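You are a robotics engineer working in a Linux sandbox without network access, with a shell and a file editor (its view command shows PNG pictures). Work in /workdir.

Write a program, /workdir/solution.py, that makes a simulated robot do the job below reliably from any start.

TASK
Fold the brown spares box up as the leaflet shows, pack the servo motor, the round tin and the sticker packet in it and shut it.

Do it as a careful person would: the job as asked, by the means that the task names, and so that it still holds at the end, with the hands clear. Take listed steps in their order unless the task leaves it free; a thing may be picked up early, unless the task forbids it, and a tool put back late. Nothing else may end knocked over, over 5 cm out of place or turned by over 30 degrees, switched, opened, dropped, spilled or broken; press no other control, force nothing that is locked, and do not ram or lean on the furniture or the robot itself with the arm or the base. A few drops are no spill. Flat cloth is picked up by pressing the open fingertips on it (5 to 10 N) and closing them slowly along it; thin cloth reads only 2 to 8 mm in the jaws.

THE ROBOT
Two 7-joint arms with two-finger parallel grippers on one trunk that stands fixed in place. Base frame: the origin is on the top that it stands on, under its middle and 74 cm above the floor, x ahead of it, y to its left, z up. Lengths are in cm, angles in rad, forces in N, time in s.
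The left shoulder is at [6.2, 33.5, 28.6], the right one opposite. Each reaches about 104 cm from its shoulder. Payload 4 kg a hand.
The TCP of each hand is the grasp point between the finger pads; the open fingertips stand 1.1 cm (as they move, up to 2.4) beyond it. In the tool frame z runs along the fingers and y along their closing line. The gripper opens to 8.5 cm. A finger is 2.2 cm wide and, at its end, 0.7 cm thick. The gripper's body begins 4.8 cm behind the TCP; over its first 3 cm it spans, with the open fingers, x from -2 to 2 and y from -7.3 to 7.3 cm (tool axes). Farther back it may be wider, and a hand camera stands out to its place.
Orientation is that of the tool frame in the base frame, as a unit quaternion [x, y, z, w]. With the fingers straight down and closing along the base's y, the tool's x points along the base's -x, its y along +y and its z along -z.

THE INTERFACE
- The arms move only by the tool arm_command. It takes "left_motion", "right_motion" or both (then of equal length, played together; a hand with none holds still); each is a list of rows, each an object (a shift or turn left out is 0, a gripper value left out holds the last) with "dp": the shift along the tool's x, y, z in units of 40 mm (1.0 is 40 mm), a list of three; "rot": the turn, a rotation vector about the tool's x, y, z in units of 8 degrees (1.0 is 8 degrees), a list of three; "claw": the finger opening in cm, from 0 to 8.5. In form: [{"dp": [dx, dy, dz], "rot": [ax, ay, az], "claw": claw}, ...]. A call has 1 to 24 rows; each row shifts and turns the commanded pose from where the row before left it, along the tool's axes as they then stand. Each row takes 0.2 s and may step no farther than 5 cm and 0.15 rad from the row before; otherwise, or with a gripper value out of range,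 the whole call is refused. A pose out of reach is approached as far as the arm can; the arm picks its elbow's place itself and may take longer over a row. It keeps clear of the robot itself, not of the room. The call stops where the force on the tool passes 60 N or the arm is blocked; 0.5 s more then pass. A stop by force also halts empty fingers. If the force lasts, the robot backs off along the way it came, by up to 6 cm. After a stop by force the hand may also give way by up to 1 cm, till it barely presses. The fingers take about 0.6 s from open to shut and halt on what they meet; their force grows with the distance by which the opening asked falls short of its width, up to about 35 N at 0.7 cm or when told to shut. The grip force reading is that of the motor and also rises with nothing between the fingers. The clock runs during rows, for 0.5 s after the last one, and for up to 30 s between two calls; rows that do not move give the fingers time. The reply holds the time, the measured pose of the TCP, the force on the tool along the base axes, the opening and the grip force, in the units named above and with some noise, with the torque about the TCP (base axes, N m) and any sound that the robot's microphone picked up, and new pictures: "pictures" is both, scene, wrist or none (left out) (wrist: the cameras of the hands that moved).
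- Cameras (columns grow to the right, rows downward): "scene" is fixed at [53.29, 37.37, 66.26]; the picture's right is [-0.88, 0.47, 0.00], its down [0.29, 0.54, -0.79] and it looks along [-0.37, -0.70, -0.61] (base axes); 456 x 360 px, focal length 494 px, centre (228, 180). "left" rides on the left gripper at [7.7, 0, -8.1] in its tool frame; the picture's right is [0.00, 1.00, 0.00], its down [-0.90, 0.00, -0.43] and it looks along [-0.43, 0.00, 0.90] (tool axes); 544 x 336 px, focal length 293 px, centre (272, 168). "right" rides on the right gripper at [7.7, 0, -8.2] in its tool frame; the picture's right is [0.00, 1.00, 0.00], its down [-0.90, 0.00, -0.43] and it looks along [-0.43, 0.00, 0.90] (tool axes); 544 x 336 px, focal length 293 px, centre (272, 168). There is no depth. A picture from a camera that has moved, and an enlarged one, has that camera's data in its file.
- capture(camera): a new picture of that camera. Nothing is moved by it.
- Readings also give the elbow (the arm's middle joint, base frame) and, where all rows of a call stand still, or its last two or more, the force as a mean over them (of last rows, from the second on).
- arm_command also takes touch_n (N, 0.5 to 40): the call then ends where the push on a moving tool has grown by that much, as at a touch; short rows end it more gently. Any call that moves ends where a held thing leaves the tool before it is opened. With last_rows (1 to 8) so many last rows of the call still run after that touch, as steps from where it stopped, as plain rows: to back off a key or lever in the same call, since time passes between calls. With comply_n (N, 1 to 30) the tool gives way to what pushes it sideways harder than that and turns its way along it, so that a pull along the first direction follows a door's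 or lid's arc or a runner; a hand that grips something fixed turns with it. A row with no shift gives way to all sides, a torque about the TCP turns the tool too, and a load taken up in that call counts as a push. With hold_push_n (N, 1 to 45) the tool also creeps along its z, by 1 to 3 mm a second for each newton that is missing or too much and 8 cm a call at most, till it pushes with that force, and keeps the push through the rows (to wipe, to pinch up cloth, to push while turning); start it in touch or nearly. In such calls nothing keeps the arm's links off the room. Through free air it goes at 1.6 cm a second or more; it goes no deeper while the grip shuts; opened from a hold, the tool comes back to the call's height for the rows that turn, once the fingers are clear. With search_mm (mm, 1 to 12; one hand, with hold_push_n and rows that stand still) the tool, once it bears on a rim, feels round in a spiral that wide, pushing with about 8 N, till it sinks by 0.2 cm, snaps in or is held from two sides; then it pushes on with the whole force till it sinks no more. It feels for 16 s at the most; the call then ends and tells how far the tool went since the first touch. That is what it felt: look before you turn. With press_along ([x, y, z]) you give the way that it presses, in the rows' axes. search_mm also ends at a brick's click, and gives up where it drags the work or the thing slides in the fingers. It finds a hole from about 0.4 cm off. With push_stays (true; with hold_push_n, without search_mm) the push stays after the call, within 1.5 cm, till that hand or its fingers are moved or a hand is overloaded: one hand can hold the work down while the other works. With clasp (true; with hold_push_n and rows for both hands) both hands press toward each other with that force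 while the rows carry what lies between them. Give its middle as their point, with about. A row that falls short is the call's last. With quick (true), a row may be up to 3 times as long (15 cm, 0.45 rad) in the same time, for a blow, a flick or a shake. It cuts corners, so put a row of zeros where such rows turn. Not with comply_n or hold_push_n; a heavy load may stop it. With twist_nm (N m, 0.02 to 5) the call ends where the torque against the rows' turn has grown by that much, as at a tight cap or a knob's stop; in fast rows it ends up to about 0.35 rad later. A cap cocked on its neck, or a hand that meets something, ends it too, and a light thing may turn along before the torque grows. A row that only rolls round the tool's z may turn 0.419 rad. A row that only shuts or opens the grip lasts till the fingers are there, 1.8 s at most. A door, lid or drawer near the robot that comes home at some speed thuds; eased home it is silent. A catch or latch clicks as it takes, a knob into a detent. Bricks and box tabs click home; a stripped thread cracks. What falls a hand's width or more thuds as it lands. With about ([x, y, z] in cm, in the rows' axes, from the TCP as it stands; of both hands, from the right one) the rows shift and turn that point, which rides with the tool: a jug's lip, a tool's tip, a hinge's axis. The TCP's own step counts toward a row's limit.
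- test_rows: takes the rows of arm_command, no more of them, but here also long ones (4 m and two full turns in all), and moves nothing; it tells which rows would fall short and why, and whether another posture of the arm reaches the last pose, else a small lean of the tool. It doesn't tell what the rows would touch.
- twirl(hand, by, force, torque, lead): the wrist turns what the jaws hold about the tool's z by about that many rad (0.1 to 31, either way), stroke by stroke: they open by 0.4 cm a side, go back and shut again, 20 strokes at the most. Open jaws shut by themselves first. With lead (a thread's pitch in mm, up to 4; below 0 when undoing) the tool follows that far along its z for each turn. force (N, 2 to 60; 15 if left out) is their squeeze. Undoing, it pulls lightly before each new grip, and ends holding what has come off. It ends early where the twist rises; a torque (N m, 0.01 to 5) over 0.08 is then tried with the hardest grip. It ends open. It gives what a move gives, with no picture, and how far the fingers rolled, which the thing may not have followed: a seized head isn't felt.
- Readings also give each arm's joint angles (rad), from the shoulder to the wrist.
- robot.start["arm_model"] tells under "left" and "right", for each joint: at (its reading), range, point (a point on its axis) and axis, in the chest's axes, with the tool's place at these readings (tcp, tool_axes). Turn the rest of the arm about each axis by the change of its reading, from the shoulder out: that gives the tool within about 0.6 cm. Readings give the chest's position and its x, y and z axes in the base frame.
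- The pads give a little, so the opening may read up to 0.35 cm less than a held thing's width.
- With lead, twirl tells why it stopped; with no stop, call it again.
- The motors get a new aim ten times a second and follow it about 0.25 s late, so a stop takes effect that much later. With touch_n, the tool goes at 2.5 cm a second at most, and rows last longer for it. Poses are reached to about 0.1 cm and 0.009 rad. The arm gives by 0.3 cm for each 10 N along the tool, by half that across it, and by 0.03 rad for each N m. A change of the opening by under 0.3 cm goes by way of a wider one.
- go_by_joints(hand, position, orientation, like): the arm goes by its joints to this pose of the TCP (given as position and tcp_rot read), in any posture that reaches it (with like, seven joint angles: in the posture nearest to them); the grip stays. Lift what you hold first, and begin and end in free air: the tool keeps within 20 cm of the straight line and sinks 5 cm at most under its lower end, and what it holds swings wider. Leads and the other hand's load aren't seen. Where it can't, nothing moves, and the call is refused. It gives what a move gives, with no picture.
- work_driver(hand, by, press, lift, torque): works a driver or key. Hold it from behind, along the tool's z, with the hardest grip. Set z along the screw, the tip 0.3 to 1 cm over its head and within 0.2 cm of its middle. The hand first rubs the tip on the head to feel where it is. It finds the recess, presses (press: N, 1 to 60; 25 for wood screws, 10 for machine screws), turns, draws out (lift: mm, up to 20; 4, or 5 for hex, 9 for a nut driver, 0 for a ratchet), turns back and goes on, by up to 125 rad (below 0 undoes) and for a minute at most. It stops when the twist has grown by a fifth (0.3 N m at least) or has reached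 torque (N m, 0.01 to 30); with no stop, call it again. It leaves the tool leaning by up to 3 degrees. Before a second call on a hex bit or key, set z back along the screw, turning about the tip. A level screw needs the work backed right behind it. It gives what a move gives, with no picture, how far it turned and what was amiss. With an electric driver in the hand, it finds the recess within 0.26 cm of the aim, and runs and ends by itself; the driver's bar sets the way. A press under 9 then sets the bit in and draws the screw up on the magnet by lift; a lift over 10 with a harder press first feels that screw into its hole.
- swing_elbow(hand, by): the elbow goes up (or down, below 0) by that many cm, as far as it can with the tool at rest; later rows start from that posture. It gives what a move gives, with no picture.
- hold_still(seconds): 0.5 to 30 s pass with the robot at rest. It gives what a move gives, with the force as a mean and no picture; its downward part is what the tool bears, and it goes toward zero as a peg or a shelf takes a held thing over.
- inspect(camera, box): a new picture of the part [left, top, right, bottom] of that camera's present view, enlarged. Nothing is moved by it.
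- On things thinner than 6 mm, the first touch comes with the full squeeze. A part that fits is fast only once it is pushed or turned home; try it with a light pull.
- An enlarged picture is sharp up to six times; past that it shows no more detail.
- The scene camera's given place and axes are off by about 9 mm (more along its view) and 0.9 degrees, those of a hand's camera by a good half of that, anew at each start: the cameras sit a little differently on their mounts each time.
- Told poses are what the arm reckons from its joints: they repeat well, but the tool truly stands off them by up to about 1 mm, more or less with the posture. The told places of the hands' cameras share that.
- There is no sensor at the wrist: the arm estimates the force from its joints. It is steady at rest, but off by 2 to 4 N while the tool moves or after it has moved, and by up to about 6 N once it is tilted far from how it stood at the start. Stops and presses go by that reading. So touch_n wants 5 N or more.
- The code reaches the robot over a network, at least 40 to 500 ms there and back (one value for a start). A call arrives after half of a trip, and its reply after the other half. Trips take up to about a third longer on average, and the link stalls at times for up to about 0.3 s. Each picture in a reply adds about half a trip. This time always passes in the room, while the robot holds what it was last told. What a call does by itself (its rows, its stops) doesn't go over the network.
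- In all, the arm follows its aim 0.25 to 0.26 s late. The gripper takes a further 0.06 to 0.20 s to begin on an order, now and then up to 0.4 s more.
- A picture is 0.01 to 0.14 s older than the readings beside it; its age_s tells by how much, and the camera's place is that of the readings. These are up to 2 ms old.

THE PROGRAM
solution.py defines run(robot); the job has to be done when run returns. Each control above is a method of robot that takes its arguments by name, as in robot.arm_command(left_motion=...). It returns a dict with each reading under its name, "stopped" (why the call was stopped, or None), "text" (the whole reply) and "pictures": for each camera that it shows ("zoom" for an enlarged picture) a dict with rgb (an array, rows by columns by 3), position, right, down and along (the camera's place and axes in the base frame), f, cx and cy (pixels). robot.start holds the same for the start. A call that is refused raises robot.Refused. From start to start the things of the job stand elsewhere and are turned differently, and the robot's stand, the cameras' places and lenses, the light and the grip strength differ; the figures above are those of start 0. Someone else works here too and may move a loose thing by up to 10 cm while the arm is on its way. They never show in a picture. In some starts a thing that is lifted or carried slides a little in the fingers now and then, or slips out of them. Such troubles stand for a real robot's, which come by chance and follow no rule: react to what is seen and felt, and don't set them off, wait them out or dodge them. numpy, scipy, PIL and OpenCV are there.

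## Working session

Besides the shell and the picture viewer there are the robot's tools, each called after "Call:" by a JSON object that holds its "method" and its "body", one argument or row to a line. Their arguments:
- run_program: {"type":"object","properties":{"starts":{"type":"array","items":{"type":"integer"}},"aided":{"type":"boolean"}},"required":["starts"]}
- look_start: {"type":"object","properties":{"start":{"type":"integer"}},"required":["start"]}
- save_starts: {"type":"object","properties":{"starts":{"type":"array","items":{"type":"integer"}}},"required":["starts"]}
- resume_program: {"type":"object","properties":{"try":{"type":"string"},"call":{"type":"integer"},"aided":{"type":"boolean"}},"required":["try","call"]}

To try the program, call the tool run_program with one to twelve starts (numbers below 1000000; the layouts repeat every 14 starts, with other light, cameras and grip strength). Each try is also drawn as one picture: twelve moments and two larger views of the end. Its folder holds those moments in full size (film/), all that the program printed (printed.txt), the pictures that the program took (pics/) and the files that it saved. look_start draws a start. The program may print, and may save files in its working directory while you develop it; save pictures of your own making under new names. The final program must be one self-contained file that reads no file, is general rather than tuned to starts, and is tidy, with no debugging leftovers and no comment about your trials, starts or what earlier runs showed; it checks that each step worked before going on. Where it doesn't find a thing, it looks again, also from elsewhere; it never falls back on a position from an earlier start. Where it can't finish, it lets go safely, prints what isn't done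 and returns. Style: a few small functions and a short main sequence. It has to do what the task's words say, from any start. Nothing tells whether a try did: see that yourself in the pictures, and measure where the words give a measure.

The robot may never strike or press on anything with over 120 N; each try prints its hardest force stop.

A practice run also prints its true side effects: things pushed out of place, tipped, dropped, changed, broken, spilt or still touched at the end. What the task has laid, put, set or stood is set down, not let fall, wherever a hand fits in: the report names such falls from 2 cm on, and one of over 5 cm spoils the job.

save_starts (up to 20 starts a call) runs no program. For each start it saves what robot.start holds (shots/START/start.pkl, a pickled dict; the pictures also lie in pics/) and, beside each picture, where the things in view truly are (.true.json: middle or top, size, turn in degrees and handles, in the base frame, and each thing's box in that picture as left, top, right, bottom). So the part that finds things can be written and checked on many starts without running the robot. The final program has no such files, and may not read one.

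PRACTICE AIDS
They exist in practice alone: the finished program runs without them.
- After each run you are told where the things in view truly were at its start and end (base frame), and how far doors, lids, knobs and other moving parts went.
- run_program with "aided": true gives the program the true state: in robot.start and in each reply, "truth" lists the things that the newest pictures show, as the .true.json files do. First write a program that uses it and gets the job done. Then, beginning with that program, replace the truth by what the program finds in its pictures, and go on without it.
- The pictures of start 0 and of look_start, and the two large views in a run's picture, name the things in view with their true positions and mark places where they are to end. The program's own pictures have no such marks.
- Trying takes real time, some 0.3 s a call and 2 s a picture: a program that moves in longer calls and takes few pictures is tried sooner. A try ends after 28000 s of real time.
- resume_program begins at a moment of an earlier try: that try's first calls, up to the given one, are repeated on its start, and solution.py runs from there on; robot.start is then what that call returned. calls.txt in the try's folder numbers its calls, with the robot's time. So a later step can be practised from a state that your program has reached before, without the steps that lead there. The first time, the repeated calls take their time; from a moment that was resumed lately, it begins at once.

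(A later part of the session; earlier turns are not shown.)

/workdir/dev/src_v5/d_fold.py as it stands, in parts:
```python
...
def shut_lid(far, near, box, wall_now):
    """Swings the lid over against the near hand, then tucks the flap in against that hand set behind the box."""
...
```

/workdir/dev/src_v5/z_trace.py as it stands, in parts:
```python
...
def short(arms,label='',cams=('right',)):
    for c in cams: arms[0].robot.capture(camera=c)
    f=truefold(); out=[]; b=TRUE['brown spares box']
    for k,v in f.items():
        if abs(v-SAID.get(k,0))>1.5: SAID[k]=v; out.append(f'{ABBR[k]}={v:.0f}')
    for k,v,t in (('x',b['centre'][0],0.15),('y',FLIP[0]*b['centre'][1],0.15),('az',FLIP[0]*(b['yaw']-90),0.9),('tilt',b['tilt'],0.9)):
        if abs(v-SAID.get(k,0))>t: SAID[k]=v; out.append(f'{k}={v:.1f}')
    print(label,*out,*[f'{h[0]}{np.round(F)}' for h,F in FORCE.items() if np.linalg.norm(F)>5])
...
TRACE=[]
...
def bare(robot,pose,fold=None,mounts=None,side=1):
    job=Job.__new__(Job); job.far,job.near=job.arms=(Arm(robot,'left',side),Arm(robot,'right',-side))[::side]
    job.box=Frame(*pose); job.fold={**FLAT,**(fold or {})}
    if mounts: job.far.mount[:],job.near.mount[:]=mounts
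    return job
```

```bash
cd /workdir; cat src/c_see.py src/z_log.py src/z_trace.py src/z_x.py
```

```text
# ---------------------------------------------------------------- the card's shape

def mirrored(*half):
    return list(half) + [(r, -w) for r, w in reversed(half)]


EAR = [(0, 0.2), (5.9, 0.2), (5.9, 4.15), (4, 5.13), (0, 5.13)]
WING = [(0, 0.3), (1.7, 1.2), (3.3, 3.2), (4.6, 5.6), (4.6, 12.05), (0, 13.95)]
# name: (parent, crease's place in the parent, direction in the parent, outline as (from the crease, along it))
PANELS = {"front wall": ("floor", (FRONT, 0), (1, 0), mirrored((0, 8.2), (WALL, 8.2))),
          "wall top": ("front wall", (WALL, 0), (1, 0), mirrored((0, 8.0), (0.49, 8.0))),
          "inner wall": ("wall top", (0.49, 0), (1, 0), mirrored((0, 7.85), (5.1, 7.6))),
          "back wall": ("floor", (-FRONT, 0), (-1, 0), mirrored((0, 8.2), (WALL, 8.2))),
          "lid": ("back wall", (WALL, 0), (1, 0), mirrored((0, 7.72), (LID, 7.72))),
          "flap": ("lid", (LID, 0), (1, 0), mirrored((0, 7.4), (FLAP, 6.1)))}
for mark, sign in (("+", 1), ("-", -1)):
    PANELS["side" + mark] = ("floor", (0, sign * SIDE), (0, sign), mirrored((0, 7.21), (WALL, 7.21)))
    PANELS["front ear" + mark] = ("side" + mark, (0, 7.21), (0, 1), EAR)
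    PANELS["back ear" + mark] = ("side" + mark, (0, -7.21), (0, -1), EAR)
    PANELS["wing" + mark] = ("lid", (0, sign * 7.72), (0, sign), WING)


def panels(fold):
    """The outlines of the card's panels in the box frame, with each crease at its angle in fold."""
    frames = {"floor": (0.1 * UP, U, V, UP)}
    outlines = {"floor": vec(*[(u, v, 0.1) for u, v in mirrored((-FRONT, SIDE), (FRONT, SIDE))])}
    for name, (parent, (r, w), (ahead, aside), outline) in PANELS.items():
        origin, out, along, inside = frames[parent]
        origin = origin + r * out + w * along
        out, along = ahead * out + aside * along, along if ahead else out
        c, s = cs(fold[name])
        out, inside = c * out + s * inside, c * inside - s * out
        frames[name] = origin, out, along, inside
        outlines[name] = origin + np.array(outline) @ np.array([out, along])
    return outlines


def dots_on(corners):
    """Weights of the corners that give dots along an outline, and the outline's direction at each."""
    unit, dots, directions = np.eye(len(corners)), [], []
    for a, b in zip(unit, np.roll(unit, -1, 0)):
        length = np.linalg.norm((b - a) @ corners)
        count = int(length / 0.7) + 1
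        dots += [a + (b - a) * (k + 0.5) / count for k in range(count)]
        directions += [(b - a) / length] * count
    return np.array([dots, directions])


FLAT = dict.fromkeys(PANELS, 0.0)
DOTS = {name: dots_on(corners) for name, corners in panels(FLAT).items()}


def edge_dots(box, outlines):
    dots, directions = np.concatenate([DOTS[name] @ corners for name, corners in outlines.items()], axis=1)
    return box.point(dots), box.shift(directions)


# ---------------------------------------------------------------- seeing

CELL = 0.125
GRID = np.dstack(np.meshgrid(np.arange(4, 68, CELL), np.arange(-66, 10, CELL), 0.0))
BOARD, BOARD_SLOPE = (8.7, 21, 27.5), slope(122.3)  # the leaflet's half depth, half width and height


class View:
    """A picture with its camera's place, corrected by the mount's error (shift and turn in the camera's axes)."""

    def __init__(self, picture, mount, flip=1):
        self.picture, self.mount = picture, mount
        self.place = vec(*picture["position"]) * flip
        self.axes = (vec(*(picture[name] for name in ("right", "down", "along"))) * flip).T
        logs = np.log(cv2.GaussianBlur(picture["rgb"].astype(np.float32), (0, 0), 0.7) + 6)
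        self.light = logs.mean(2)
        tint = logs[..., :2] - logs[..., 1:]
        greyish = (np.abs(tint).max(2) < 0.16) & (self.light > 4)
        self.red, self.yellow = np.moveaxis(tint - np.median(tint[greyish], axis=0), 2, 0)
        self.brown = np.clip(np.minimum(self.red + self.yellow, 3 * self.yellow) / 0.45, 0, 1)
        self.pale = self.light - 2 * np.maximum(np.hypot(self.red, self.yellow) - 0.1, 0)

    def project(self, points):
        seen = ((points - self.place) @ self.axes - self.mount[:3]) @ turn(self.mount[3:], 1)
        centre = vec(self.picture["cx"], self.picture["cy"]) - 0.5
        return centre + self.picture["f"] * seen[..., :2] / np.maximum(seen[..., 2:], 1)

    def from_above(self, image, z, outside=0):
        """The image as it would lie on the table's grid at this height."""
        pixels = np.float32(np.clip(self.project(GRID + z * UP), -9, 9999))
        return cv2.remap(np.float32(image), pixels, None, cv2.INTER_LINEAR, borderValue=outside)

    def cover(self, box, outlines):
        """The pixels that the card would cover."""
        image = np.zeros(self.brown.shape, np.uint8)
        for corners in outlines.values():
            cv2.fillPoly(image, [np.int32(8 * self.project(box.point(corners)))], 1, shift=3)
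        return image

    def across(self, dots, directions):
        """The pixels of dots on an edge, and the edge's normals there."""
        pixels = self.project(dots)
        along = self.project(dots + 0.1 * directions) - pixels
        return pixels, along[:, ::-1] * (1, -1) / (np.linalg.norm(along, axis=1, keepdims=True) + 1e-9)


def sample(image, pixels, outside=np.nan):
    return map_coordinates(image, [pixels[..., 1], pixels[..., 0]], output=float, order=1, cval=outside)


def profiles(image, pixels, normals, offsets):
    return sample(image, pixels[:, None] + normals[:, None] * np.reshape(offsets, (-1, 1)))


def search(score, around, spread, step):
    """The frame with the best score within this spread of another's x, y and azimuth, and that score."""
    xs, ys, azimuths = (middle + np.arange(-half, half + by / 2, by) for middle, half, by in zip(around.pose, spread, step))
    places = np.array([(x, y, 0) for x in xs for y in ys])
    scores = np.array([score(lambda points: places[:, None] + points @ turn(UP, azimuth).T) for azimuth in azimuths])
    row, column = np.unravel_index(scores.argmax(), scores.shape)
    return Frame(*places[column, :2], azimuths[row]), scores.max()


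def search_card(views, fold, around, spread):
    """The place where the most of the card's shape falls on brown."""
    spots = np.vstack([share * corners + (1 - share) * corners.mean(0)
                       for corners in panels(fold).values() for share in (0.4, 0.9)])
    evidence = [cv2.GaussianBlur(view.brown, (0, 0), 2) - 0.35 for view in views]

    def score(placed):
        return sum(sample(image, view.project(placed(spots)), 0).sum(1) for view, image in zip(views, evidence))

    return search(score, around, spread, (1.5, 1.5, 6))[0]


def match_outline(view, box, fold, reach):
    """Pairs the dots of the card's silhouette with the nearest ends of the brown within reach pixels."""
    outlines = panels(fold)
    pixels, normals = view.across(*edge_dots(box, outlines))
    side = profiles(view.cover(box, outlines), pixels, normals, (-3, 3)) @ (1, -1)
    normals = normals * np.sign(side)[:, None]
    offsets = np.arange(-reach - 3, reach + 3.1, 0.25)
    drop = np.nan_to_num(-4 * gaussian_filter1d(profiles(view.brown, pixels, normals, offsets), 4, order=1))
    best = (drop * np.exp(-(offsets / (2 * reach + 3)) ** 2)).argmax(1)
    rim = np.abs(side) > 0.9
    found = rim & (drop[np.arange(len(best)), best] > 0.1) & (np.abs(offsets[best]) <= reach)
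    return np.flatnonzero(found), (pixels + normals * offsets[best, None])[found], normals[found], rim.sum()


def fit_card(views, box, fold, reaches, mounts=()):
    """Fits the box's place, its bent creases and these mounts to the silhouettes. Also returns the share that fits."""
    prior = np.concatenate([box.pose, list(fold.values()), *mounts])
    leeway = np.concatenate([(5, 5, 10), [3 if angle else 0.02 for angle in fold.values()], [0.15] * 6 * len(mounts)])

    def unpack(step):
        pose, angles, errors = np.split(prior + step * leeway, (3, 3 + len(fold)))
        for mount, error in zip(mounts, errors.reshape(-1, 6)):
            mount[:] = error
        return Frame(*pose), dict(zip(fold, angles))

    def misses(step):
        place, angles = unpack(step)
        dots, _ = edge_dots(place, panels(angles))
        gaps = np.concatenate([((view.project(dots[which]) - pixels) * normals).sum(1)
                               for view, (which, pixels, normals, _) in zip(views, matches)])
        return np.concatenate([gaps / (1 + (4 * gaps / reach) ** 2) ** 0.25, step])

    step = np.zeros(len(prior))
    for reach in reaches:
        matches = [match_outline(view, *unpack(step), reach) for view in views]
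        step = least_squares(misses, step, method="lm", max_nfev=6 * len(prior)).x
    place, angles = unpack(step)
    share = sum(len(match[0]) for match in matches) / max(1, sum(match[3] for match in matches))
    return place, {name: angles[name] if fold[name] else 0 for name in fold}, share


def scan_crease(views, box, fold, name):
    """The angle of a crease at which the card covers the brown best and its panel's edges lie on edges."""
    def score(angle):
        outlines = panels({**fold, name: angle})
        dots = edge_dots(box, {name: outlines[name]})
        total = 0
        for view in views:
            pixels, normals = view.across(*dots)
            steps = np.abs(np.diff(profiles(view.light, pixels, normals, (-1.5, 0, 1.5)))).sum(1)
            total += np.nansum(np.minimum(steps / 0.3, 1)) + (view.brown[view.cover(box, outlines) > 0] - 0.5).sum() / 20
        return total

    return max(range(-24, 125, 2), key=score)


def measure_card(views, box, fold, creases):
    """Fits the card near where it is expected and measures these creases afresh."""
    box, fold, share = fit_card(views, box, fold, (16, 8, 4, 2))
    for _ in creases[:2]:
        for name in creases:
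            fold[name] = scan_crease(views, box, fold, name)
        box, fold, share = fit_card(views, box, fold, (8, 4, 2))
    return box, fold, share


def find_table_edge(views, box):
    """The table's edge ahead of the card, as a frame on it whose u points off the table."""
    def score(placed):
        total = 0
        for view in views:
            inner, outer = (view.project(placed(np.linspace(-35 * V, 25 * V, 41) + u * U)) for u in (-width, width))
            bare = np.maximum(sample(view.brown, inner), sample(view.brown, outer)) < 0.8
            steps = [sample(image, inner) - sample(image, outer) for image in (view.light, view.red, view.yellow)]
            total += np.linalg.norm(np.nansum(bare * np.clip(steps, -0.12, 0.12), 2), axis=0)
        return total

    edge = Frame(*box.pose + (27, 0, 0))
    for width, spread, step in ((1.2, (22, 0, 40), (1, 1, 2.5)), (0.4, (1.5, 0, 3), (0.25, 1, 0.5))):
        edge, _ = search(score, edge, spread, step)
    return edge


def find_leaflet(views):
    """The frame under the leaflet's white board with u toward its reader, or None if it does not stand in view."""
    def border(inset):
        foot = [v * V + inset * BOARD_SLOPE for v in np.linspace(-19, 19, 12)]
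        sides = [v * V + r * BOARD_SLOPE for v in (BOARD[1] - inset, inset - BOARD[1]) for r in np.linspace(2, 20, 6)]
        return BOARD[0] * U + np.array(foot + sides)

    def score(placed):
        inner, outer = placed(border(1.2 * width)), placed(border(-1.2 * width))
        steps = [sample(paper, view.project(inner)) - sample(ground, view.project(outer))
                 for view, (paper, ground) in zip(views, images)]
        foot, sides = np.split(np.nansum(np.clip(steps, -0.25, 0.25), 0), 2, axis=1)
        return np.minimum(foot.sum(1), 2 * sides.sum(1))

    board = Frame(27, 0, 0)
    for width, spread, step in ((3, (33, 45, 180), (3, 3, 12)), (1, (4, 4, 12), (1, 1, 3)), (0.4, (1, 1, 3), (0.33, 0.33, 1))):
        images = [[cv2.GaussianBlur(image, (0, 0), 2 * width)
                   for image in (cv2.dilate(view.pale, np.ones([int(7 * width) | 1] * 2)), view.light)] for view in views]
        board, contrast = search(score, board, spread, step)
    return board if contrast > 7 else None


class Thing(NamedTuple):
    """Something to pack, as seen on the table; under a doubt of 1 the sighting is sure."""
    centre: np.ndarray
    azimuth: float
    doubt: float


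def find_patch(mask, length, width):
    """The patch of a mask on the grid that is most like a rectangle of this size."""
    things = [Thing(vec(0, 0, 0), 0, np.inf)]
    for contour in cv2.findContours(np.uint8(mask), cv2.RETR_EXTERNAL, cv2.CHAIN_APPROX_SIMPLE)[0]:
        centre, sides, angle = cv2.minAreaRect(contour)
        if cv2.contourArea(contour) * CELL ** 2 > 0.2 * length * width:
            misfit = abs(max(sides) * CELL / length - 1) + abs(min(sides) * CELL / width - 1)
            things.append(Thing(GRID[0, 0] + CELL * vec(*centre, 0), angle + 90 * (sides[0] < sides[1]), misfit / 0.3))
    return min(things, key=lambda thing: thing.doubt)


def footprint(view, mask, height):
    mask = cv2.morphologyEx(np.uint8(mask), cv2.MORPH_CLOSE, np.ones((5, 5)))
    return np.minimum(view.from_above(mask, 0), view.from_above(mask, height)) > 0.5


def find_packet(view):
    return find_patch(footprint(view, (view.red < -0.3) & (view.yellow > 0), 1.8), 5.5, 3.6)


def find_servo(view):
    """Goes by the purple label, or with more doubt by the black case."""
    purple = cv2.morphologyEx(np.uint8((view.red > 0.2) & (view.yellow < -0.35)), cv2.MORPH_CLOSE, np.ones((5, 5)))
    label = find_patch(view.from_above(purple, 2) > 0.5, 3.2, 2.1)
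    case = find_patch(footprint(view, (view.light < np.median(view.light) - 0.7) & (view.brown < 0.4), 2), 4.8, 3.8)
    return label if label.doubt < 2.5 else case._replace(doubt=1.5 + case.doubt)


def find_tin(view):
    """Looks for a disc of the tin's size that is paler than what lies all round it."""
    light, pale = (view.from_above(image, 2, np.nan) for image in (view.light, view.pale))

    def shifted(image, radius, azimuth):
        return np.roll(image, np.int32(np.round(-radius / CELL * level(azimuth)[1::-1])), (0, 1))

    steps = [np.clip(shifted(pale, 1.6, azimuth) - shifted(light, 2.4, azimuth), -0.3, 0.3) for azimuth in range(0, 360, 15)]
    score = cv2.GaussianBlur(np.nan_to_num(np.mean(steps, 0) + np.min(steps, 0)), (0, 0), 1.5)
    return Thing(GRID[np.unravel_index(score.argmax(), score.shape)], 0, (0.22 / max(score.max(), 1e-6)) ** 2)


import pickle, traceback
np.set_printoptions(precision=1, suppress=True, linewidth=200)
_log=open('log.txt','w'); _print=print
def print(*a):
    _log.write(' '.join(str(x) for x in a)+'\n'); _log.flush()
    if a and str(a[0]).startswith(('Not done','The box','Traceback')): _print(*a)
NAMES={'right side':'side+','left side':'side-','right front ear':'front ear+','left front ear':'front ear-','right back ear':'back ear+','left back ear':'back ear-','front wall':'front wall','wall top':'wall top','inner wall':'inner wall','back wall':'back wall','lid':'lid','right lid wing':'wing+','left lid wing':'wing-','lid flap':'flap'}
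ABBR={'side+':'S+','side-':'S-','front ear+':'FE+','front ear-':'FE-','back ear+':'BE+','back ear-':'BE-','front wall':'FW','wall top':'WT','inner wall':'IW','back wall':'BW','lid':'LID','wing+':'W+','wing-':'W-','flap':'FL'}
TRUE={}; COUNT=[0]; FLIP=[1]
_ai=Arm.__init__
def _init(s,*a): _ai(s,*a); FLIP[0]=s.flip[1]
Arm.__init__=_init
def truefold():
    return {(v if FLIP[0]>0 else v.translate(str.maketrans('+-','-+'))):TRUE[k]['now'] for k,v in NAMES.items() if k in TRUE}
class Spy:
    def __init__(s,robot): s.r=robot; s.start=robot.start; s.Refused=robot.Refused
    def __getattr__(s,name):
        def f(**kw):
            COUNT[0]+=1
            try: r=getattr(s.r,name)(**kw)
            except s.Refused as e: COUNT[0]-=1; print('refused',name,str(e)[:200]); raise
            for x in r.get('truth') or []: TRUE[x['name'].replace('brown spares box ','')]=x
            if r.get('stopped') and 'as much as was asked' not in r['stopped'] and not DRAG: print(f'[{COUNT[0]}]','lost' if 'held thing left' in r['stopped'] else r['stopped'][:100])
            for l in r['text'].split('\n'):
                if l.startswith('heard') or 'out of reach' in l: print(f'[{COUNT[0]}]',l[:150])
            for h in ('left','right'):
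                if h+'_ft_force' in r and np.linalg.norm(r[h+"_ft_force"])>42: print(f'[{COUNT[0]}] F',h,np.round(r[h+'_ft_force']),np.array(r[h+'_position']))
            return r
        return f
_measure=measure_card
def measure_card(views,box,fold,creases):
    r=_measure(views,box,fold,creases)
    tf=truefold()
    print(f'[{COUNT[0]}]',r[0].pose,f'q{r[2]:.2f}',*[f'{ABBR[k]}={r[1][k]:.0f}'+(f'({tf[k]:.0f})' if k in tf else '') for k in creases])
    pickle.dump(dict(pics=[v.picture for v in views],flip=FLIP[0],mounts=[v.mount.copy() for v in views],box=box.pose,fold=dict(fold),creases=creases,got=(r[0].pose,r[1],r[2]),true=tf),open(f'v{COUNT[0]:03d}_look.pkl','wb'))
    return r
_cal=Job.calibrate
def calibrate(job,*a):
    try: return _cal(job,*a)
    finally: print(f'[{COUNT[0]}] cal',job.box.pose,*[str(a.mount.round(1)) for a in job.arms])
Job.calibrate=calibrate
def _wrap(name,find):
    def f(view):
        t=find(view)
        if sys._getframe(1).f_code.co_name in('find_thing','take'):
            print(f'[{COUNT[0]}]',name[:9],t.centre[:2],f'{t.azimuth:.0f} d{t.doubt:.1f}')
            pickle.dump(dict(pics=[view.picture],flip=FLIP[0],mounts=[view.mount.copy()]),open(f'v{COUNT[0]:03d}_thing.pkl','wb'))
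        return t
    return f
import sys
for _k in KINDS: KINDS[_k]=KINDS[_k]._replace(find=_wrap(_k,KINDS[_k].find))
_ct=clear_table
def clear_table(job,busy):
    print('room',job.room.edge.pose,job.room.leaflet and job.room.leaflet.pose,*[f'{k[:3]}{t.centre[:2]}' for k,t in job.things.items()]); print(*dict.fromkeys(str(s.pose) for s in job.sites.values())); _ct(job,busy)
_dc=drag_card
DRAG=[]
def drag_card(arm,box,goal):
    print('drag'); DRAG.append(1)
    try: _dc(arm,box,goal)
    finally: DRAG.clear()
_st=shift_tray
def shift_tray(*a): print('shift'); _st(*a)
_hc=Arm.holds_card
def holds_card(s):
    r=_hc(s)
    if not r and not isinstance(s,StandIn):
        print(f'[{COUNT[0]}] nohold',s.name,s.pose.claw,s.pose.p)
        for c in('left','right'): s.robot.capture(camera=c)
    return r
Arm.holds_card=holds_card
_lg=Job.let_go
def let_go(job): print(f'[{COUNT[0]}] LETGO',sys.exc_info()[1]); _lg(job)
Job.let_go=let_go
_run=run
def run(robot):
    try: _run(Spy(robot))
    except Exception: print(traceback.format_exc())
SAID={}
def short(arms,label='',cams=('right',)):
    for c in cams: arms[0].robot.capture(camera=c)
    f=truefold(); out=[]; b=TRUE['brown spares box']
    for k,v in f.items():
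        if abs(v-SAID.get(k,0))>1.5: SAID[k]=v; out.append(f'{ABBR[k]}={v:.0f}')
    for k,v,t in (('x',b['centre'][0],0.15),('y',FLIP[0]*b['centre'][1],0.15),('az',FLIP[0]*(b['yaw']-90),0.9),('tilt',b['tilt'],0.9)):
        if abs(v-SAID.get(k,0))>t: SAID[k]=v; out.append(f'{k}={v:.1f}')
    print(label,*out,*[f'{h[0]}{np.round(F)}' for h,F in FORCE.items() if np.linalg.norm(F)>5])
FORCE={}
_note=Arm.note
def note(s,r):
    _note(s,r)
    for h in('left','right'): FORCE[h]=np.array(r[h+'_ft_force'])
Arm.note=note
_go=Arm.go
TRACE=[]
def go(s,*path,**k):
    if not TRACE: return _go(s,*path,**k)
    if all(w is path[0] or (np.allclose(w.p,path[0].p) and w.claw==path[0].claw) for w in path):
        r=_go(s,*path,**k); short([s],f'{s.name[0]}z{s.pose.p[2]:.1f}o{s.pose.claw:.1f}',TRACE); return r
    for i,w in enumerate(path):
        r=_go(s,w,**k); short([s],f'{i}',TRACE)
    return r
Arm.go=go
def bare(robot,pose,fold=None,mounts=None,side=1):
    job=Job.__new__(Job); job.far,job.near=job.arms=(Arm(robot,'left',side),Arm(robot,'right',-side))[::side]
    job.box=Frame(*pose); job.fold={**FLAT,**(fold or {})}
    if mounts: job.far.mount[:],job.near.mount[:]=mounts
    return job

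STATE= ([34.984, -17.159, -0.064], {'front wall': 39.8, 'wall top': 0.0, 'inner wall': 49.6, 'back wall': 0.0, 'lid': 0.0, 'flap': 0.0, 'side+': 89.3, 'front ear+': 97.4, 'back ear+': 93.3, 'wing+': 0.0, 'side-': 88.7, 'front ear-': 97.1, 'back ear-': 92.4, 'wing-': 0.0}, [[-0.367, 0.385, 0.236, 0.121, 0.082, 0.096], [0.793, -0.137, -0.003, 0.118, -0.224, -0.256]])
def _run(robot):
    job=bare(robot,*STATE); far,near=job.arms
    def true():
        robot.capture(camera='left'); b=TRUE['brown spares box']; return Frame(b['centre'][0],b['centre'][1],b['yaw']-90)
    at=(-2,0,1); box=true(); arm=far
    for force,detour,twist,shift in ((9,0,8,0),(9,2.5,-8,0),(9,2.5,8,0),(9,1.2,-4,0),(9,1.2,4,0),(16,0,-8,0),(16,2.5,8,0),(16,2.5,-15,0),(16,2.5,15,0),(16,1,-3,1),(16,1,0,-1)):
        goal=Frame(*box.pose+(0,shift,twist))
        arm.enter(box.way(at, hand_axes(0), 7.5),10)
        arm.touch(-UP, 2); arm.press(force, stay=False, rows=3)
        def share(k,d): return Way(arm.aim.p+k*(goal.point(at)-box.point(at))+box.shift(d*U),turn(UP,k*twist)@arm.aim.R,7.5)
        arm.go(share(0.5,detour),share(1,0),step=1.5,swing=0.05,hold_push_n=force)
        arm.settle(); arm.rise(10); new=true(); print(force,detour,twist,shift,'err',(new.pose-goal.pose).round(2).tolist()); box=new
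```

```bash
cd /workdir; for s in 44 47; do echo == $s; tail -12 runs/070_start$s/log.txt | cut -c1-200; ls runs/070_start$s | head -80 | tr '\n' ' '; done; for s in 134 148; do echo == $s; cat runs/070_start$s/log.txt | cut -c1-170 | head -90; done
```

```text
== 44
[305] round tin [ 39.4 -17.1] 0 d0.2
[306] sticker p [ 19.  -39.9] 45 d2.4
[309] sticker p [ 17.8 -38.8] 129 d0.0
[312] sticker p [ 17.8 -38.9] 129 d0.1
[320] sticker p [ 32.4 -38.6] 169 d0.1
[323] sticker p [ 32.5 -38.6] 169 d0.2
[331] sticker p [ 33.1 -14. ] 0 d0.2
[337] [ 36.5 -16.9   1.8] q0.92 BW=31
[352] lost
[362] [ 36.5 -16.9   2.7] q0.82 BW=82 LID=62
[362] LETGO the lid would not fold
Not done: shutting the box (the lid would not fold).
calls.txt film film.png log.txt pics printed.txt solution.py v035_look.pkl v073_look.pkl v093_look.pkl v110_look.pkl v127_look.pkl v144_look.pkl v161_look.pkl v176_look.pkl v196_look.pkl v221_look.pkl v238_look.pkl v246_look.pkl v259_look.pkl v278_look.pkl v279_thing.pkl v282_thing.pkl v285_thing.pkl v293_thing.pkl v294_thing.pkl v297_thing.pkl v305_thing.pkl v306_thing.pkl v309_thing.pkl v312_thing.pkl v320_thing.pkl v323_thing.pkl v331_thing.pkl v337_look.pkl v362_look.pkl == 47
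[335] sticker p [ 21.2 -39.6] 114 d0.2
[338] sticker p [ 21.1 -39.7] 115 d0.1
[346] sticker p [ 31.9 -40.5] 164 d0.1
[349] sticker p [ 31.9 -40.5] 164 d0.1
[355] sticker p [ 28.  -32.3] 165 d0.1
[358] sticker p [ 27.9 -32.3] 165 d0.1
[366] sticker p [ 32.6 -13.1] 180 d0.1
[370] [ 35.9 -16.2   0.2] q0.90 BW=30
[383] lost
[395] [ 36.1 -16.4   0.3] q0.86 BW=80 LID=54
[395] LETGO the lid would not fold
Not done: shutting the box (the lid would not fold).
calls.txt film film.png log.txt pics printed.txt solution.py v034_look.pkl v045_look.pkl v083_look.pkl v103_look.pkl v120_look.pkl v137_look.pkl v154_look.pkl v171_look.pkl v186_look.pkl v206_look.pkl v235_look.pkl v252_look.pkl v260_look.pkl v273_look.pkl v292_look.pkl v304_look.pkl v305_thing.pkl v308_thing.pkl v311_thing.pkl v319_thing.pkl v320_thing.pkl v323_thing.pkl v326_thing.pkl v334_thing.pkl v335_thing.pkl v338_thing.pkl v346_thing.pkl v349_thing.pkl v355_thing.pkl v358_thing.pkl v366_thing.pkl v370_look.pkl v395_look.pkl == 134
[24] cal [ 20.1 -16.4 -49.8] [ 0.2 -0.   0.1 -0.1 -0.1 -0.2] [ 0.1 -0.4  1.2  0.2 -0.3 -0.2]
room [ 61.1 -16.4 -44.8] [  33.7    7.  -131. ] ser[ 21.5 -42.1] rou[ 42.2 -27.8] sti[ 34.5 -34.8]
[ 39.  -31.  -39.8] [ 39.5 -27.5 -29.8] [ 38.  -26.5 -31.8] [ 40.5 -26.5 -25.8] [ 37.5 -31.  -33.8] [ 39.5 -29.  -23.8] [ 39.  -24.  -11.8] [ 37.5 -22.5  -1.8] [ 38.5 -23
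[25] sticker p [ 34.5 -35.2] 160 d0.2
[28] sticker p [ 34.6 -35.2] 162 d0.3
[36] sticker p [0. 0.] 0 dinf
[39] sticker p [0. 0.] 0 dinf
[42] sticker p [0. 0.] 0 dinf
[45] sticker p [0. 0.] 0 dinf
[48] sticker p [0. 0.] 0 dinf
[51] sticker p [ 54.1 -13.5] 22 d0.1
[55] [ 20.  -16.4 -49.8] q0.92
[56] round tin [ 42.1 -27.8] 0 d0.1
[59] round tin [ 42.2 -27.6] 0 d0.2
[67] round tin [ 27.  -45.6] 0 d0.2
[71] [ 20.1 -16.4 -49.8] q0.92
drag
[83] [ 29.9 -25.2 -49.9] q0.99
drag
[93] [ 37.4 -31.  -45.3] q1.00
drag
[103] [ 39.4 -31.1 -38.6] q1.00
[113] cal [ 39.4 -31.3 -38.7] [ 0.1  0.1  0.2 -0.1 -0.2 -0.3] [ 0.1 -0.5  1.3  0.1 -0.3 -0. ]
[133] [ 39.4 -31.3 -38.9] q0.94 S+=87
shift
[145] [ 39.5 -27.5 -29.6] q0.94
[165] [ 39.8 -27.5 -29.9] q0.91 S-=85
shift
[177] [ 38.  -26.5 -31.6] q0.91
[194] [ 37.9 -26.4 -31.4] q0.93 S+=79 BE+=92
shift
[204] [ 40.5 -26.5 -25.8] q0.94
[221] [ 40.7 -26.6 -26.8] q0.95 S-=77 BE-=92
[238] [ 40.7 -26.8 -27.1] q0.97 FE+=97
[255] [ 40.7 -26.8 -27.1] q1.00 FE-=93
shift
[267] [ 37.5 -30.9 -33.7] q1.00
[282] [ 37.5 -30.8 -34.4] q1.00 S+=90 S-=87
shift
[294] [ 39.5 -29.  -23.7] q1.00
[314] [ 39.7 -29.2 -23.1] q1.00 FW=36 IW=51
shift
[326] [ 39.1 -23.9 -11.8] q1.00
[346] heard: click, click
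[355] [ 39.7 -24.4 -12.5] q1.00 FW=91
shift
[367] [ 37.5 -22.5  -1.7] q0.99
[384] [ 39.3 -22.   -1.8] q0.93 BW=70
[387] stopped in row 8 (right hand): the arm was blocked (upper arm on something outside); the commanded p
[387] LETGO a move was stopped in row 8 (right hand): the arm was blocked (upper arm on something outside); the commanded pose is now the measured one
[397] [ 42.  -22.5  13.5] q0.23 BW=49 W+=-25 W-=-13 FL=86
[397] [ 46.9 -21.3  15. ] q0.91 BW=28 W+=0 W-=0 FL=6
shift
[407] [ 37.6 -22.6  -1.4] q0.93
[424] [ 39.2 -22.3  -1.6] q0.79 BW=72
[424] [ 39.3 -22.3  -1. ] q0.76 BW=72
[427] stopped in row 8 (right hand): the arm was blocked (upper arm on something outside); the commanded p
[427] LETGO a move was stopped in row 8 (right hand): the arm was blocked (upper arm on something outside); the commanded pose is now the measured one
[437] [ 42.  -22.4  11.1] q0.21 BW=50 W+=-19 W-=-7 FL=83
[437] [ 47.3 -21.2  12.5] q0.90 BW=29 W+=-1 W-=-0 FL=6
shift
[447] [ 37.6 -22.5  -1.5] q0.94
[464] [ 39.1 -22.2  -2.1] q0.95 BW=72
[467] stopped in row 8 (right hand): the arm was blocked (upper arm on something outside); the commanded p
[467] LETGO a move was stopped in row 8 (right hand): the arm was blocked (upper arm on something outside); the commanded pose is now the measured one
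[477] [ 41.2 -22.2   7.2] q0.20 BW=61 W+=-21 W-=-20 FL=91
[477] [ 47.6 -21.2  10.7] q0.90 BW=29 W+=-3 W-=-2 FL=1
shift
[487] [ 37.6 -22.6  -1.5] q0.93
[504] [ 39.4 -22.2  -1.5] q0.96 BW=72
[507] stopped in row 8 (right hand): the arm was blocked (upper arm on something outside); the commanded p
[507] LETGO a move was stopped in row 8 (right hand): the arm was blocked (upper arm on something outside); the commanded pose is now the measured one
[517] [ 42.4 -22.    7.7] q0.21 BW=55 W+=-22 W-=-21 FL=81
[517] [ 47.8 -21.1  10.6] q0.90 BW=30 W+=-2 W-=-2 FL=2
[517] LETGO a move was stopped in row 8 (right hand): the arm was blocked (upper arm on something outside); the commanded pose is now the measured one
Not done: folding the lid, packing, shutting the box (a move was stopped in row 8 (right hand): the arm was blocked (upper arm on something outside); the commanded pose i
== 148
[24] cal [ 19.9 -16.4 -49.9] [-0.2  0.1  0.8  0.3  0.1 -0.5] [ 0.7  0.2  0.1 -0.4  0.1  0.1]
room [ 61.2 -16.4 -45.4] [  34.     6.7 -130. ] ser[ 20.7 -41.7] rou[ 42.2 -27.8] sti[ 34.4 -35.3]
[ 38.5 -31.5 -39.9] [ 38.  -27.  -25.9] [ 40.  -27.  -23.9] [ 37.  -31.  -33.9] [ 39.5 -28.5 -23.9] [ 37.5 -24.  -17.9] [ 34.  -21.  -11.9] [ 38.  -23.    0.1]
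[25] sticker p [ 34.3 -35. ] 159 d0.1
[28] sticker p [ 34.4 -35.1] 160 d0.2
[36] sticker p [ 53.7 -13.9] 22 d0.9
[40] [ 19.9 -16.4 -49.9] q0.92
[41] round tin [ 42.  -27.6] 0 d0.2
[44] round tin [ 42.1 -27.6] 0 d0.2
[52] round tin [ 22.5 -49.8] 0 d0.2
[56] [ 19.9 -16.4 -49.9] q0.92
drag
[68] [ 30.  -25.8 -48.9] q0.99
drag
[78] [ 37.6 -31.8 -44.7] q1.00
drag
[88] [ 38.6 -31.8 -40.9] q1.00
[98] cal [ 38.5 -31.7 -40.8] [-0.1  0.2  0.9  0.5  0.3 -0.4] [ 0.7  0.2  0.1 -0.5  0.1  0. ]
[118] [ 38.5 -31.8 -41.1] q0.95 S+=88
shift
[130] [ 38.2 -26.9 -25.6] q0.96
[150] [ 38.3 -27.  -26. ] q0.91 S-=87
[167] [ 38.4 -26.9 -25.9] q0.91 S+=79 BE+=94
shift
[179] [ 40.1 -27.  -24. ] q0.92
[196] [ 40.2 -27.2 -24.3] q0.94 S-=78 BE-=91
[213] [ 40.3 -27.3 -24.5] q0.96 FE+=97
[230] [ 40.3 -27.4 -24.5] q1.00 FE-=96
shift
[242] [ 37.  -31.  -33.8] q1.00
[257] [ 37.  -31.  -34.5] q1.00 S+=90 S-=90
shift
[269] [ 39.5 -28.5 -24. ] q1.00
[289] [ 39.7 -28.7 -23.3] q0.97 FW=42 IW=50
shift
[301] [ 37.5 -24.  -17.9] q0.97
[317] heard: click, click
[326] [ 37.7 -24.2 -18.3] q0.99 FW=91
shift
[338] [ 33.9 -20.9 -11.5] q0.99
[355] [ 34.9 -21.3 -11.2] q0.80 BW=77
[355] [ 35.1 -21.4  -9.6] q0.69 BW=65
[363] [ 35.2 -20.8 -10.9] q0.74 W+=96
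[363] [ 35.2 -20.8 -10.9] q0.74 W+=96
[363] [ 35.2 -20.8 -11.1] q0.75 W+=99
[363] [ 35.2 -20.8 -10.9] q0.68 W+=105
[376] [ 34.9 -20.9 -11.5] q0.84 W-=95
[395] [ 34.9 -20.8 -11.1] q0.92 BW=32 W+=95 W-=95 FL=61
shift
[407] [ 37.8 -23.    0.1] q0.91
[408] servo mot [ 20.5 -41.7] 162 d0.5
[411] servo mot [  7.3 -25.9] 135 d7.4
[414] servo mot [ 20.7 -41.8] 162 d0.1
[417] servo mot [  7.3 -25.8] 134 d7.5
[420] servo mot [ 20.7 -41.8] 160 d0.3
[423] servo mot [  7.4 -25.2] 132 d8.1
[426] servo mot [ 20.6 -41.8] 159 d0.2
[429] servo mot [  7.5 -24.7] 131 d8.5
[432] servo mot [ 20.6 -41.7] 158 d0.3
[435] servo mot [  7.5 -24.2] 130 d8.9
[438] servo mot [ 20.5 -41.7] 158 d0.5
[441] servo mot [  7.5 -24.2] 130 d8.8
[444] servo mot [ 20.5 -41.7] 160 d0.4
[447] servo mot [  7.4 -25.1] 132 d8.0
[450] servo mot [ 20.6 -41.8] 159 d0.3
[453] servo mot [  7.4 -24.9] 132 d8.1
[456] servo mot [ 20.6 -41.8] 159 d0.1
[459] servo mot [  7.5 -24.7] 131 d8.5
[462] servo mot [ 20.6 -41.8] 160 d0.2
[465] servo mot [  7.4 -25.3] 133 d8.0
[467] LETGO the servo motor could not be moved to its place
Not done: packing, shutting the box (the servo motor could not be moved to its place).
```

```bash
cd /workdir; ls runs/070_start47/film runs/070_start47/pics | tr '\n' ' '; echo; tail -30 runs/070_start47/calls.txt | cut -c1-220; echo; tail -28 runs/070_start44/calls.txt | cut -c1-220; cat dev/mont.py dev/state.py
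```

```text
runs/070_start47/film: 00_0s.png 01_37s.png 02_78s.png 03_102s.png 04_158s.png 05_223s.png 06_326s.png 07_402s.png 08_566s.png 09_712s.png 10_927s.png 11_986s.png  runs/070_start47/pics: 000_left.json 000_left.png 000_right.json 000_right.png 000_scene.json 000_scene.png 012_left.json 012_left.png 016_left.json 016_left.png 020_left.json 020_left.png 024_right.json 024_right.png 028_right.json 028_right.png 032_right.json 032_right.png 044_left.json 044_left.png 045_right.json 045_right.png 058_left.json 058_left.png 059_right.json 059_right.png 063_left.json 063_left.png 067_left.json 067_left.png 070_left.json 070_left.png 074_right.json 074_right.png 077_right.json 077_right.png 081_right.json 081_right.png 104_left.json 104_left.png 105_right.json 105_right.png 127_left.json 127_left.png 128_right.json 128_right.png 148_left.json 148_left.png 149_right.json 149_right.png 167_left.json 167_left.png 168_right.json 168_right.png 187_left.json 187_left.png 188_right.json 188_right.png 206_left.json 206_left.png 207_right.json 207_right.png 222_left.json 222_left.png 223_right.json 223_right.png 244_left.json 244_left.png 245_right.json 245_right.png 275_left.json 275_left.png 276_right.json 276_right.png 293_left.json 293_left.png 294_right.json 294_right.png 302_left.json 302_left.png 303_right.json 303_right.png 316_left.json 316_left.png 317_right.json 317_right.png 336_left.json 336_left.png 337_right.json 337_right.png 349_left.json 349_left.png 350_right.json 350_right.png 351_right.json 351_right.png 354_right.json 354_right.png 357_right.json 357_right.png 365_right.json 365_right.png 366_right.json 366_right.png 369_right.json 369_right.png 372_right.json 372_right.png 381_right.json 381_right.png 382_right.json 382_right.png 385_right.json 385_right.png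 393_right.json 393_right.png 396_right.json 396_right.png 403_right.json 403_right.png 406_right.json 406_right.png 414_right.json 414_right.png 417_left.json 417_left.png 418_right.json 418_right.png 444_left.json 444_left.png 445_right.json 445_right.png 
370 908.5 s capture
371 912.8 s go_by_joints
372 914.3 s arm_command
373 915.3 s arm_command
374 918.1 s go_by_joints
375 920.2 s arm_command
376 925.5 s arm_command
377 926.5 s arm_command
378 929.1 s arm_command
379 932.3 s arm_command
380 933.9 s arm_command
381 943.1 s go_by_joints
382 946.2 s arm_command
383 949.6 s arm_command
384 950.5 s arm_command
385 952.4 s arm_command
386 955.8 s arm_command
387 959.3 s hold_still
388 960.6 s arm_command
389 962.8 s arm_command
390 974.6 s go_by_joints
391 976.0 s arm_command
392 977.9 s go_by_joints
393 979.5 s arm_command
394 979.5 s capture
395 979.6 s capture
396 982.2 s arm_command
397 983.6 s arm_command
398 984.8 s arm_command
399 986.3 s arm_command

339 951.2 s arm_command
340 952.5 s arm_command
341 955.6 s go_by_joints
342 957.8 s arm_command
343 963.4 s arm_command
344 964.6 s arm_command
345 967.5 s arm_command
346 970.9 s arm_command
347 972.7 s arm_command
348 982.2 s go_by_joints
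349 985.4 s arm_command
350 989.3 s arm_command
351 991.2 s arm_command
352 995.0 s arm_command
353 996.1 s arm_command
354 999.9 s hold_still
355 1001.4 s arm_command
356 1003.8 s arm_command
357 1016.1 s go_by_joints
358 1017.8 s arm_command
359 1020.0 s go_by_joints
360 1021.8 s arm_command
361 1022.1 s capture
362 1022.7 s capture
363 1025.3 s arm_command
364 1027.2 s arm_command
365 1028.6 s arm_command
366 1030.3 s arm_command
import sys,cv2,numpy as np
# usage: mont.py cols width files...
cols=int(sys.argv[1]); w=int(sys.argv[2]); fs=sys.argv[3:]
ims=[]
for f in fs:
    i=cv2.imread(f)
    if i is None: print('missing',f); continue
    i=cv2.resize(i,(w,int(i.shape[0]*w/i.shape[1])),interpolation=cv2.INTER_CUBIC if w>i.shape[1] else cv2.INTER_AREA)
    cv2.putText(i,f.split('/')[-1][:-4],(4,14),0,0.5,(0,255,255),1,cv2.LINE_AA); ims.append(i)
rows=[]
for r in range(0,len(ims),cols):
    row=ims[r:r+cols]; h=max(i.shape[0] for i in row)
    row=[np.pad(i,((0,h-i.shape[0]),(0,0),(0,0))) for i in row]+[np.zeros((h,w,3),np.uint8)]*(cols-len(row))
    rows.append(np.hstack(row))
cv2.imwrite('/workdir/pics/m.png',np.vstack(rows))
import sys,pickle,numpy as np
D=pickle.load(open(sys.argv[1],'rb')); p,f,q=D['got']; m=D['mounts']
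print('STATE=',([round(float(x),3) for x in p],{k:round(float(v),1) for k,v in f.items()},[[round(float(x),3) for x in a] for a in (m[0],m[-1])]))
```

View /workdir/runs/070_start47/film.png

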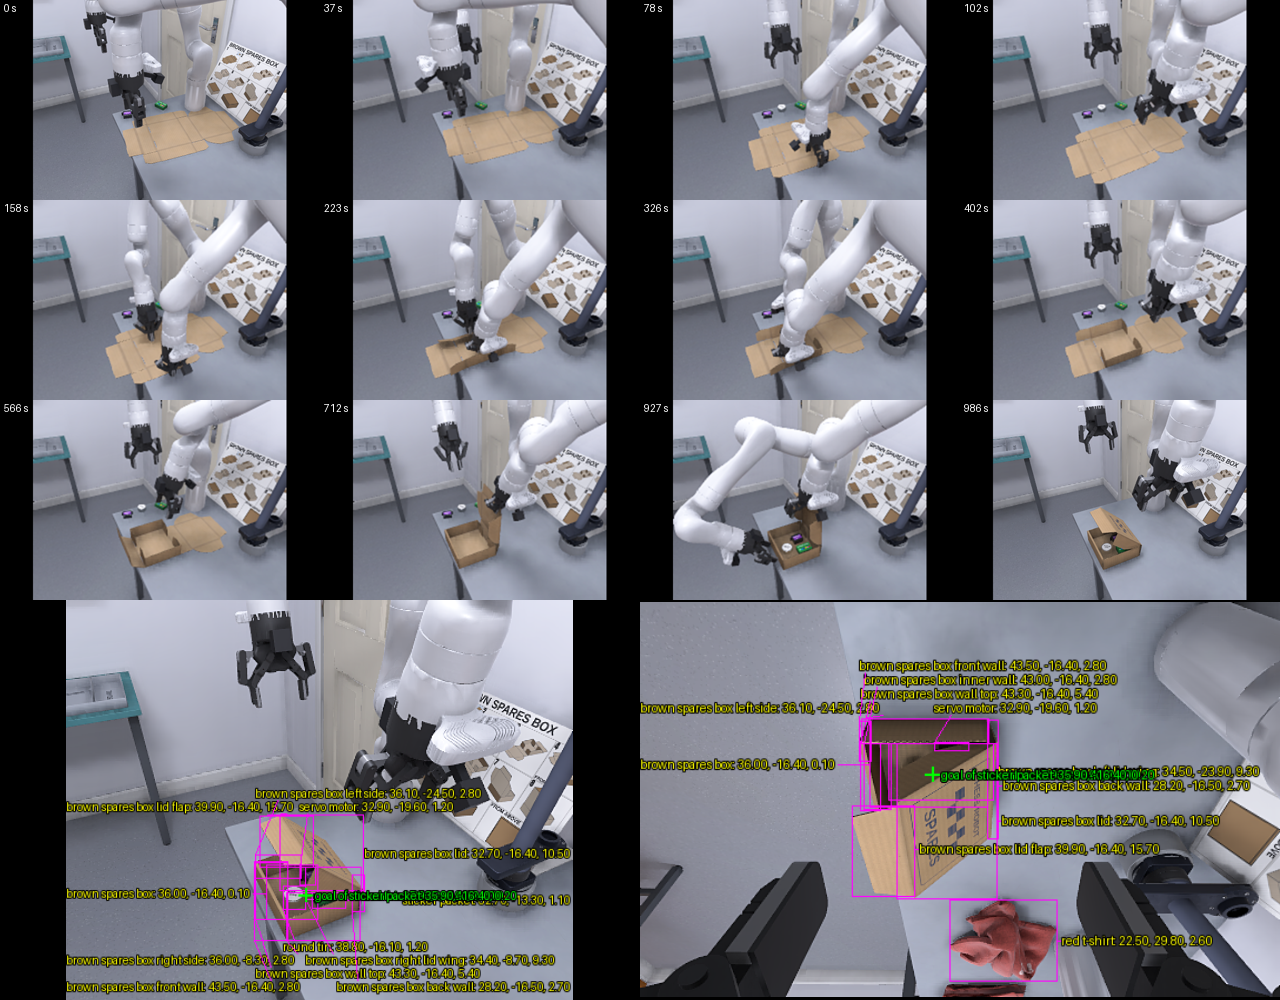

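```bash
cd /workdir; for d in runs/06[56]_* runs/070_*; do if grep -q "LID=" $d/log.txt; then echo $d $(tail -6 $d/log.txt | grep -E "BW=|lost" | cut -c1-70 | tr '\n' '|'); fi; done; python3 dev/state.py runs/070_start47/v370_look.pkl; python3 dev/state.py runs/070_start44/v337_look.pkl; cat dev/mk.sh
```

```text
runs/065_start30 [367] [ 35.9 -16.6 0.6] q0.91 BW=30|[380] lost|[392] [ 36.2 -16.7 -0.6] q0.99 BW=87 LID=92|
runs/065_start33 [359] [ 36.6 -16.4 0.9] q0.89 BW=30|[372] lost|[384] [ 37. -16.4 -0.2] q0.99 BW=87 LID=92|
runs/065_start35 [377] [ 36.4 -16.6 0.8] q0.92 BW=30|[401] [ 36.7 -16.6 1.3] q1.00 BW=88 LID=90|
runs/065_start40 [370] [ 36.3 -17.2 1.1] q0.93 BW=31|[383] lost|[395] [ 36.5 -17. 1.2] q1.00 BW=87 LID=92|
runs/065_start43 [356] [ 36.5 -16.9 0.7] q0.93 BW=31|[369] lost|[381] [ 36.8 -16.9 1.1] q1.00 BW=87 LID=91|
runs/066_start49 [399] [ 36. -16.6 1.2] q0.93 BW=30|[412] lost|[424] [ 35.9 -16.6 1.8] q0.98 BW=90 LID=89|
runs/066_start51 [370] [ 36. -16.6 0.5] q0.91 BW=29|[383] lost|[395] [ 36. -16.5 0.4] q0.97 BW=91 LID=88|
runs/066_start54 [370] [ 36.1 -16.4 0.5] q0.92 BW=30|[394] [ 36.5 -16.5 -0.1] q0.99 BW=87 LID=91|
runs/070_start120 [490] [ 38.4 -23.6 2.6] q0.89 BW=30|[514] [ 39.3 -23.5 2.3] q0.99 BW=86 LID=93|
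runs/070_start44 [337] [ 36.5 -16.9 1.8] q0.92 BW=31|[352] lost|[362] [ 36.5 -16.9 2.7] q0.82 BW=82 LID=62|
runs/070_start46 [361] [ 35.7 -16.2 0.7] q0.90 BW=31|[385] [ 36. -16.4 1.8] q1.00 BW=87 LID=92|
runs/070_start47 [370] [ 35.9 -16.2 0.2] q0.90 BW=30|[383] lost|[395] [ 36.1 -16.4 0.3] q0.86 BW=80 LID=54|
runs/070_start63 [378] [ 35.9 -16.1 -0.1] q0.92 BW=31|[402] [ 36.3 -15.9 -1.1] q1.00 BW=87 LID=92|
STATE= ([35.891, -16.158, 0.194], {'front wall': 88.4, 'wall top': 89.3, 'inner wall': 90.0, 'back wall': 30.3, 'lid': 0.0, 'flap': 61.4, 'side+': 91.7, 'front ear+': 81.0, 'back ear+': 74.0, 'wing+': 90.8, 'side-': 91.5, 'front ear-': 81.2, 'back ear-': 94.4, 'wing-': 94.9}, [[0.122, 0.45, 0.368, 0.453, 0.077, -0.625], [0.395, 0.157, 0.276, -0.104, -0.662, 0.067]])
STATE= ([36.509, -16.944, 1.822], {'front wall': 89.2, 'wall top': 89.4, 'inner wall': 90.0, 'back wall': 31.1, 'lid': 0.0, 'flap': 60.7, 'side+': 91.6, 'front ear+': 81.7, 'back ear+': 94.0, 'wing+': 92.1, 'side-': 90.2, 'front ear-': 82.4, 'back ear-': 93.3, 'wing-': 93.3}, [[-0.378, -0.407, -0.088, 0.699, -0.448, 0.385], [-0.009, 0.364, 1.923, 0.232, -0.315, -0.097]])
#!/bin/bash
cd /workdir; cat "$@" > solution.py; python3 -m py_compile solution.py
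```

```bash
cd /workdir; cat > src/z_x.py <<'EOF'

S47=([35.891, -16.158, 0.194], {'front wall': 88.4, 'wall top': 89.3, 'inner wall': 90.0, 'back wall': 30.3, 'lid': 0.0, 'flap': 61.4, 'side+': 91.7, 'front ear+': 81.0, 'back ear+': 74.0, 'wing+': 90.8, 'side-': 91.5, 'front ear-': 81.2, 'back ear-': 94.4, 'wing-': 94.9}, [[0.122, 0.45, 0.368, 0.453, 0.077, -0.625], [0.395, 0.157, 0.276, -0.104, -0.662, 0.067]])
S44=([36.509, -16.944, 1.822], {'front wall': 89.2, 'wall top': 89.4, 'inner wall': 90.0, 'back wall': 31.1, 'lid': 0.0, 'flap': 60.7, 'side+': 91.6, 'front ear+': 81.7, 'back ear+': 94.0, 'wing+': 92.1, 'side-': 90.2, 'front ear-': 82.4, 'back ear-': 93.3, 'wing-': 93.3}, [[-0.378, -0.407, -0.088, 0.699, -0.448, 0.385], [-0.009, 0.364, 1.923, 0.232, -0.315, -0.097]])
def _run(robot):
    STATE=S47 if abs(robot.start['time_s']-908.5)<12 else S44
    job=bare(robot,*STATE); far,near=job.arms
    short(job.arms,'start',('left','right','scene'))
    TRACE.extend(['scene'])
    shut_lid(far,near,job.box,job.fold['back wall'])
    short(job.arms,'end',('left','right','scene'))
EOF
dev/mk.sh src/[a-f]_*.py src/z_log.py src/z_trace.py src/z_x.py; grep -n "^337" runs/070_start44/calls.txt
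```

```text
337:337 944.8 s capture
```

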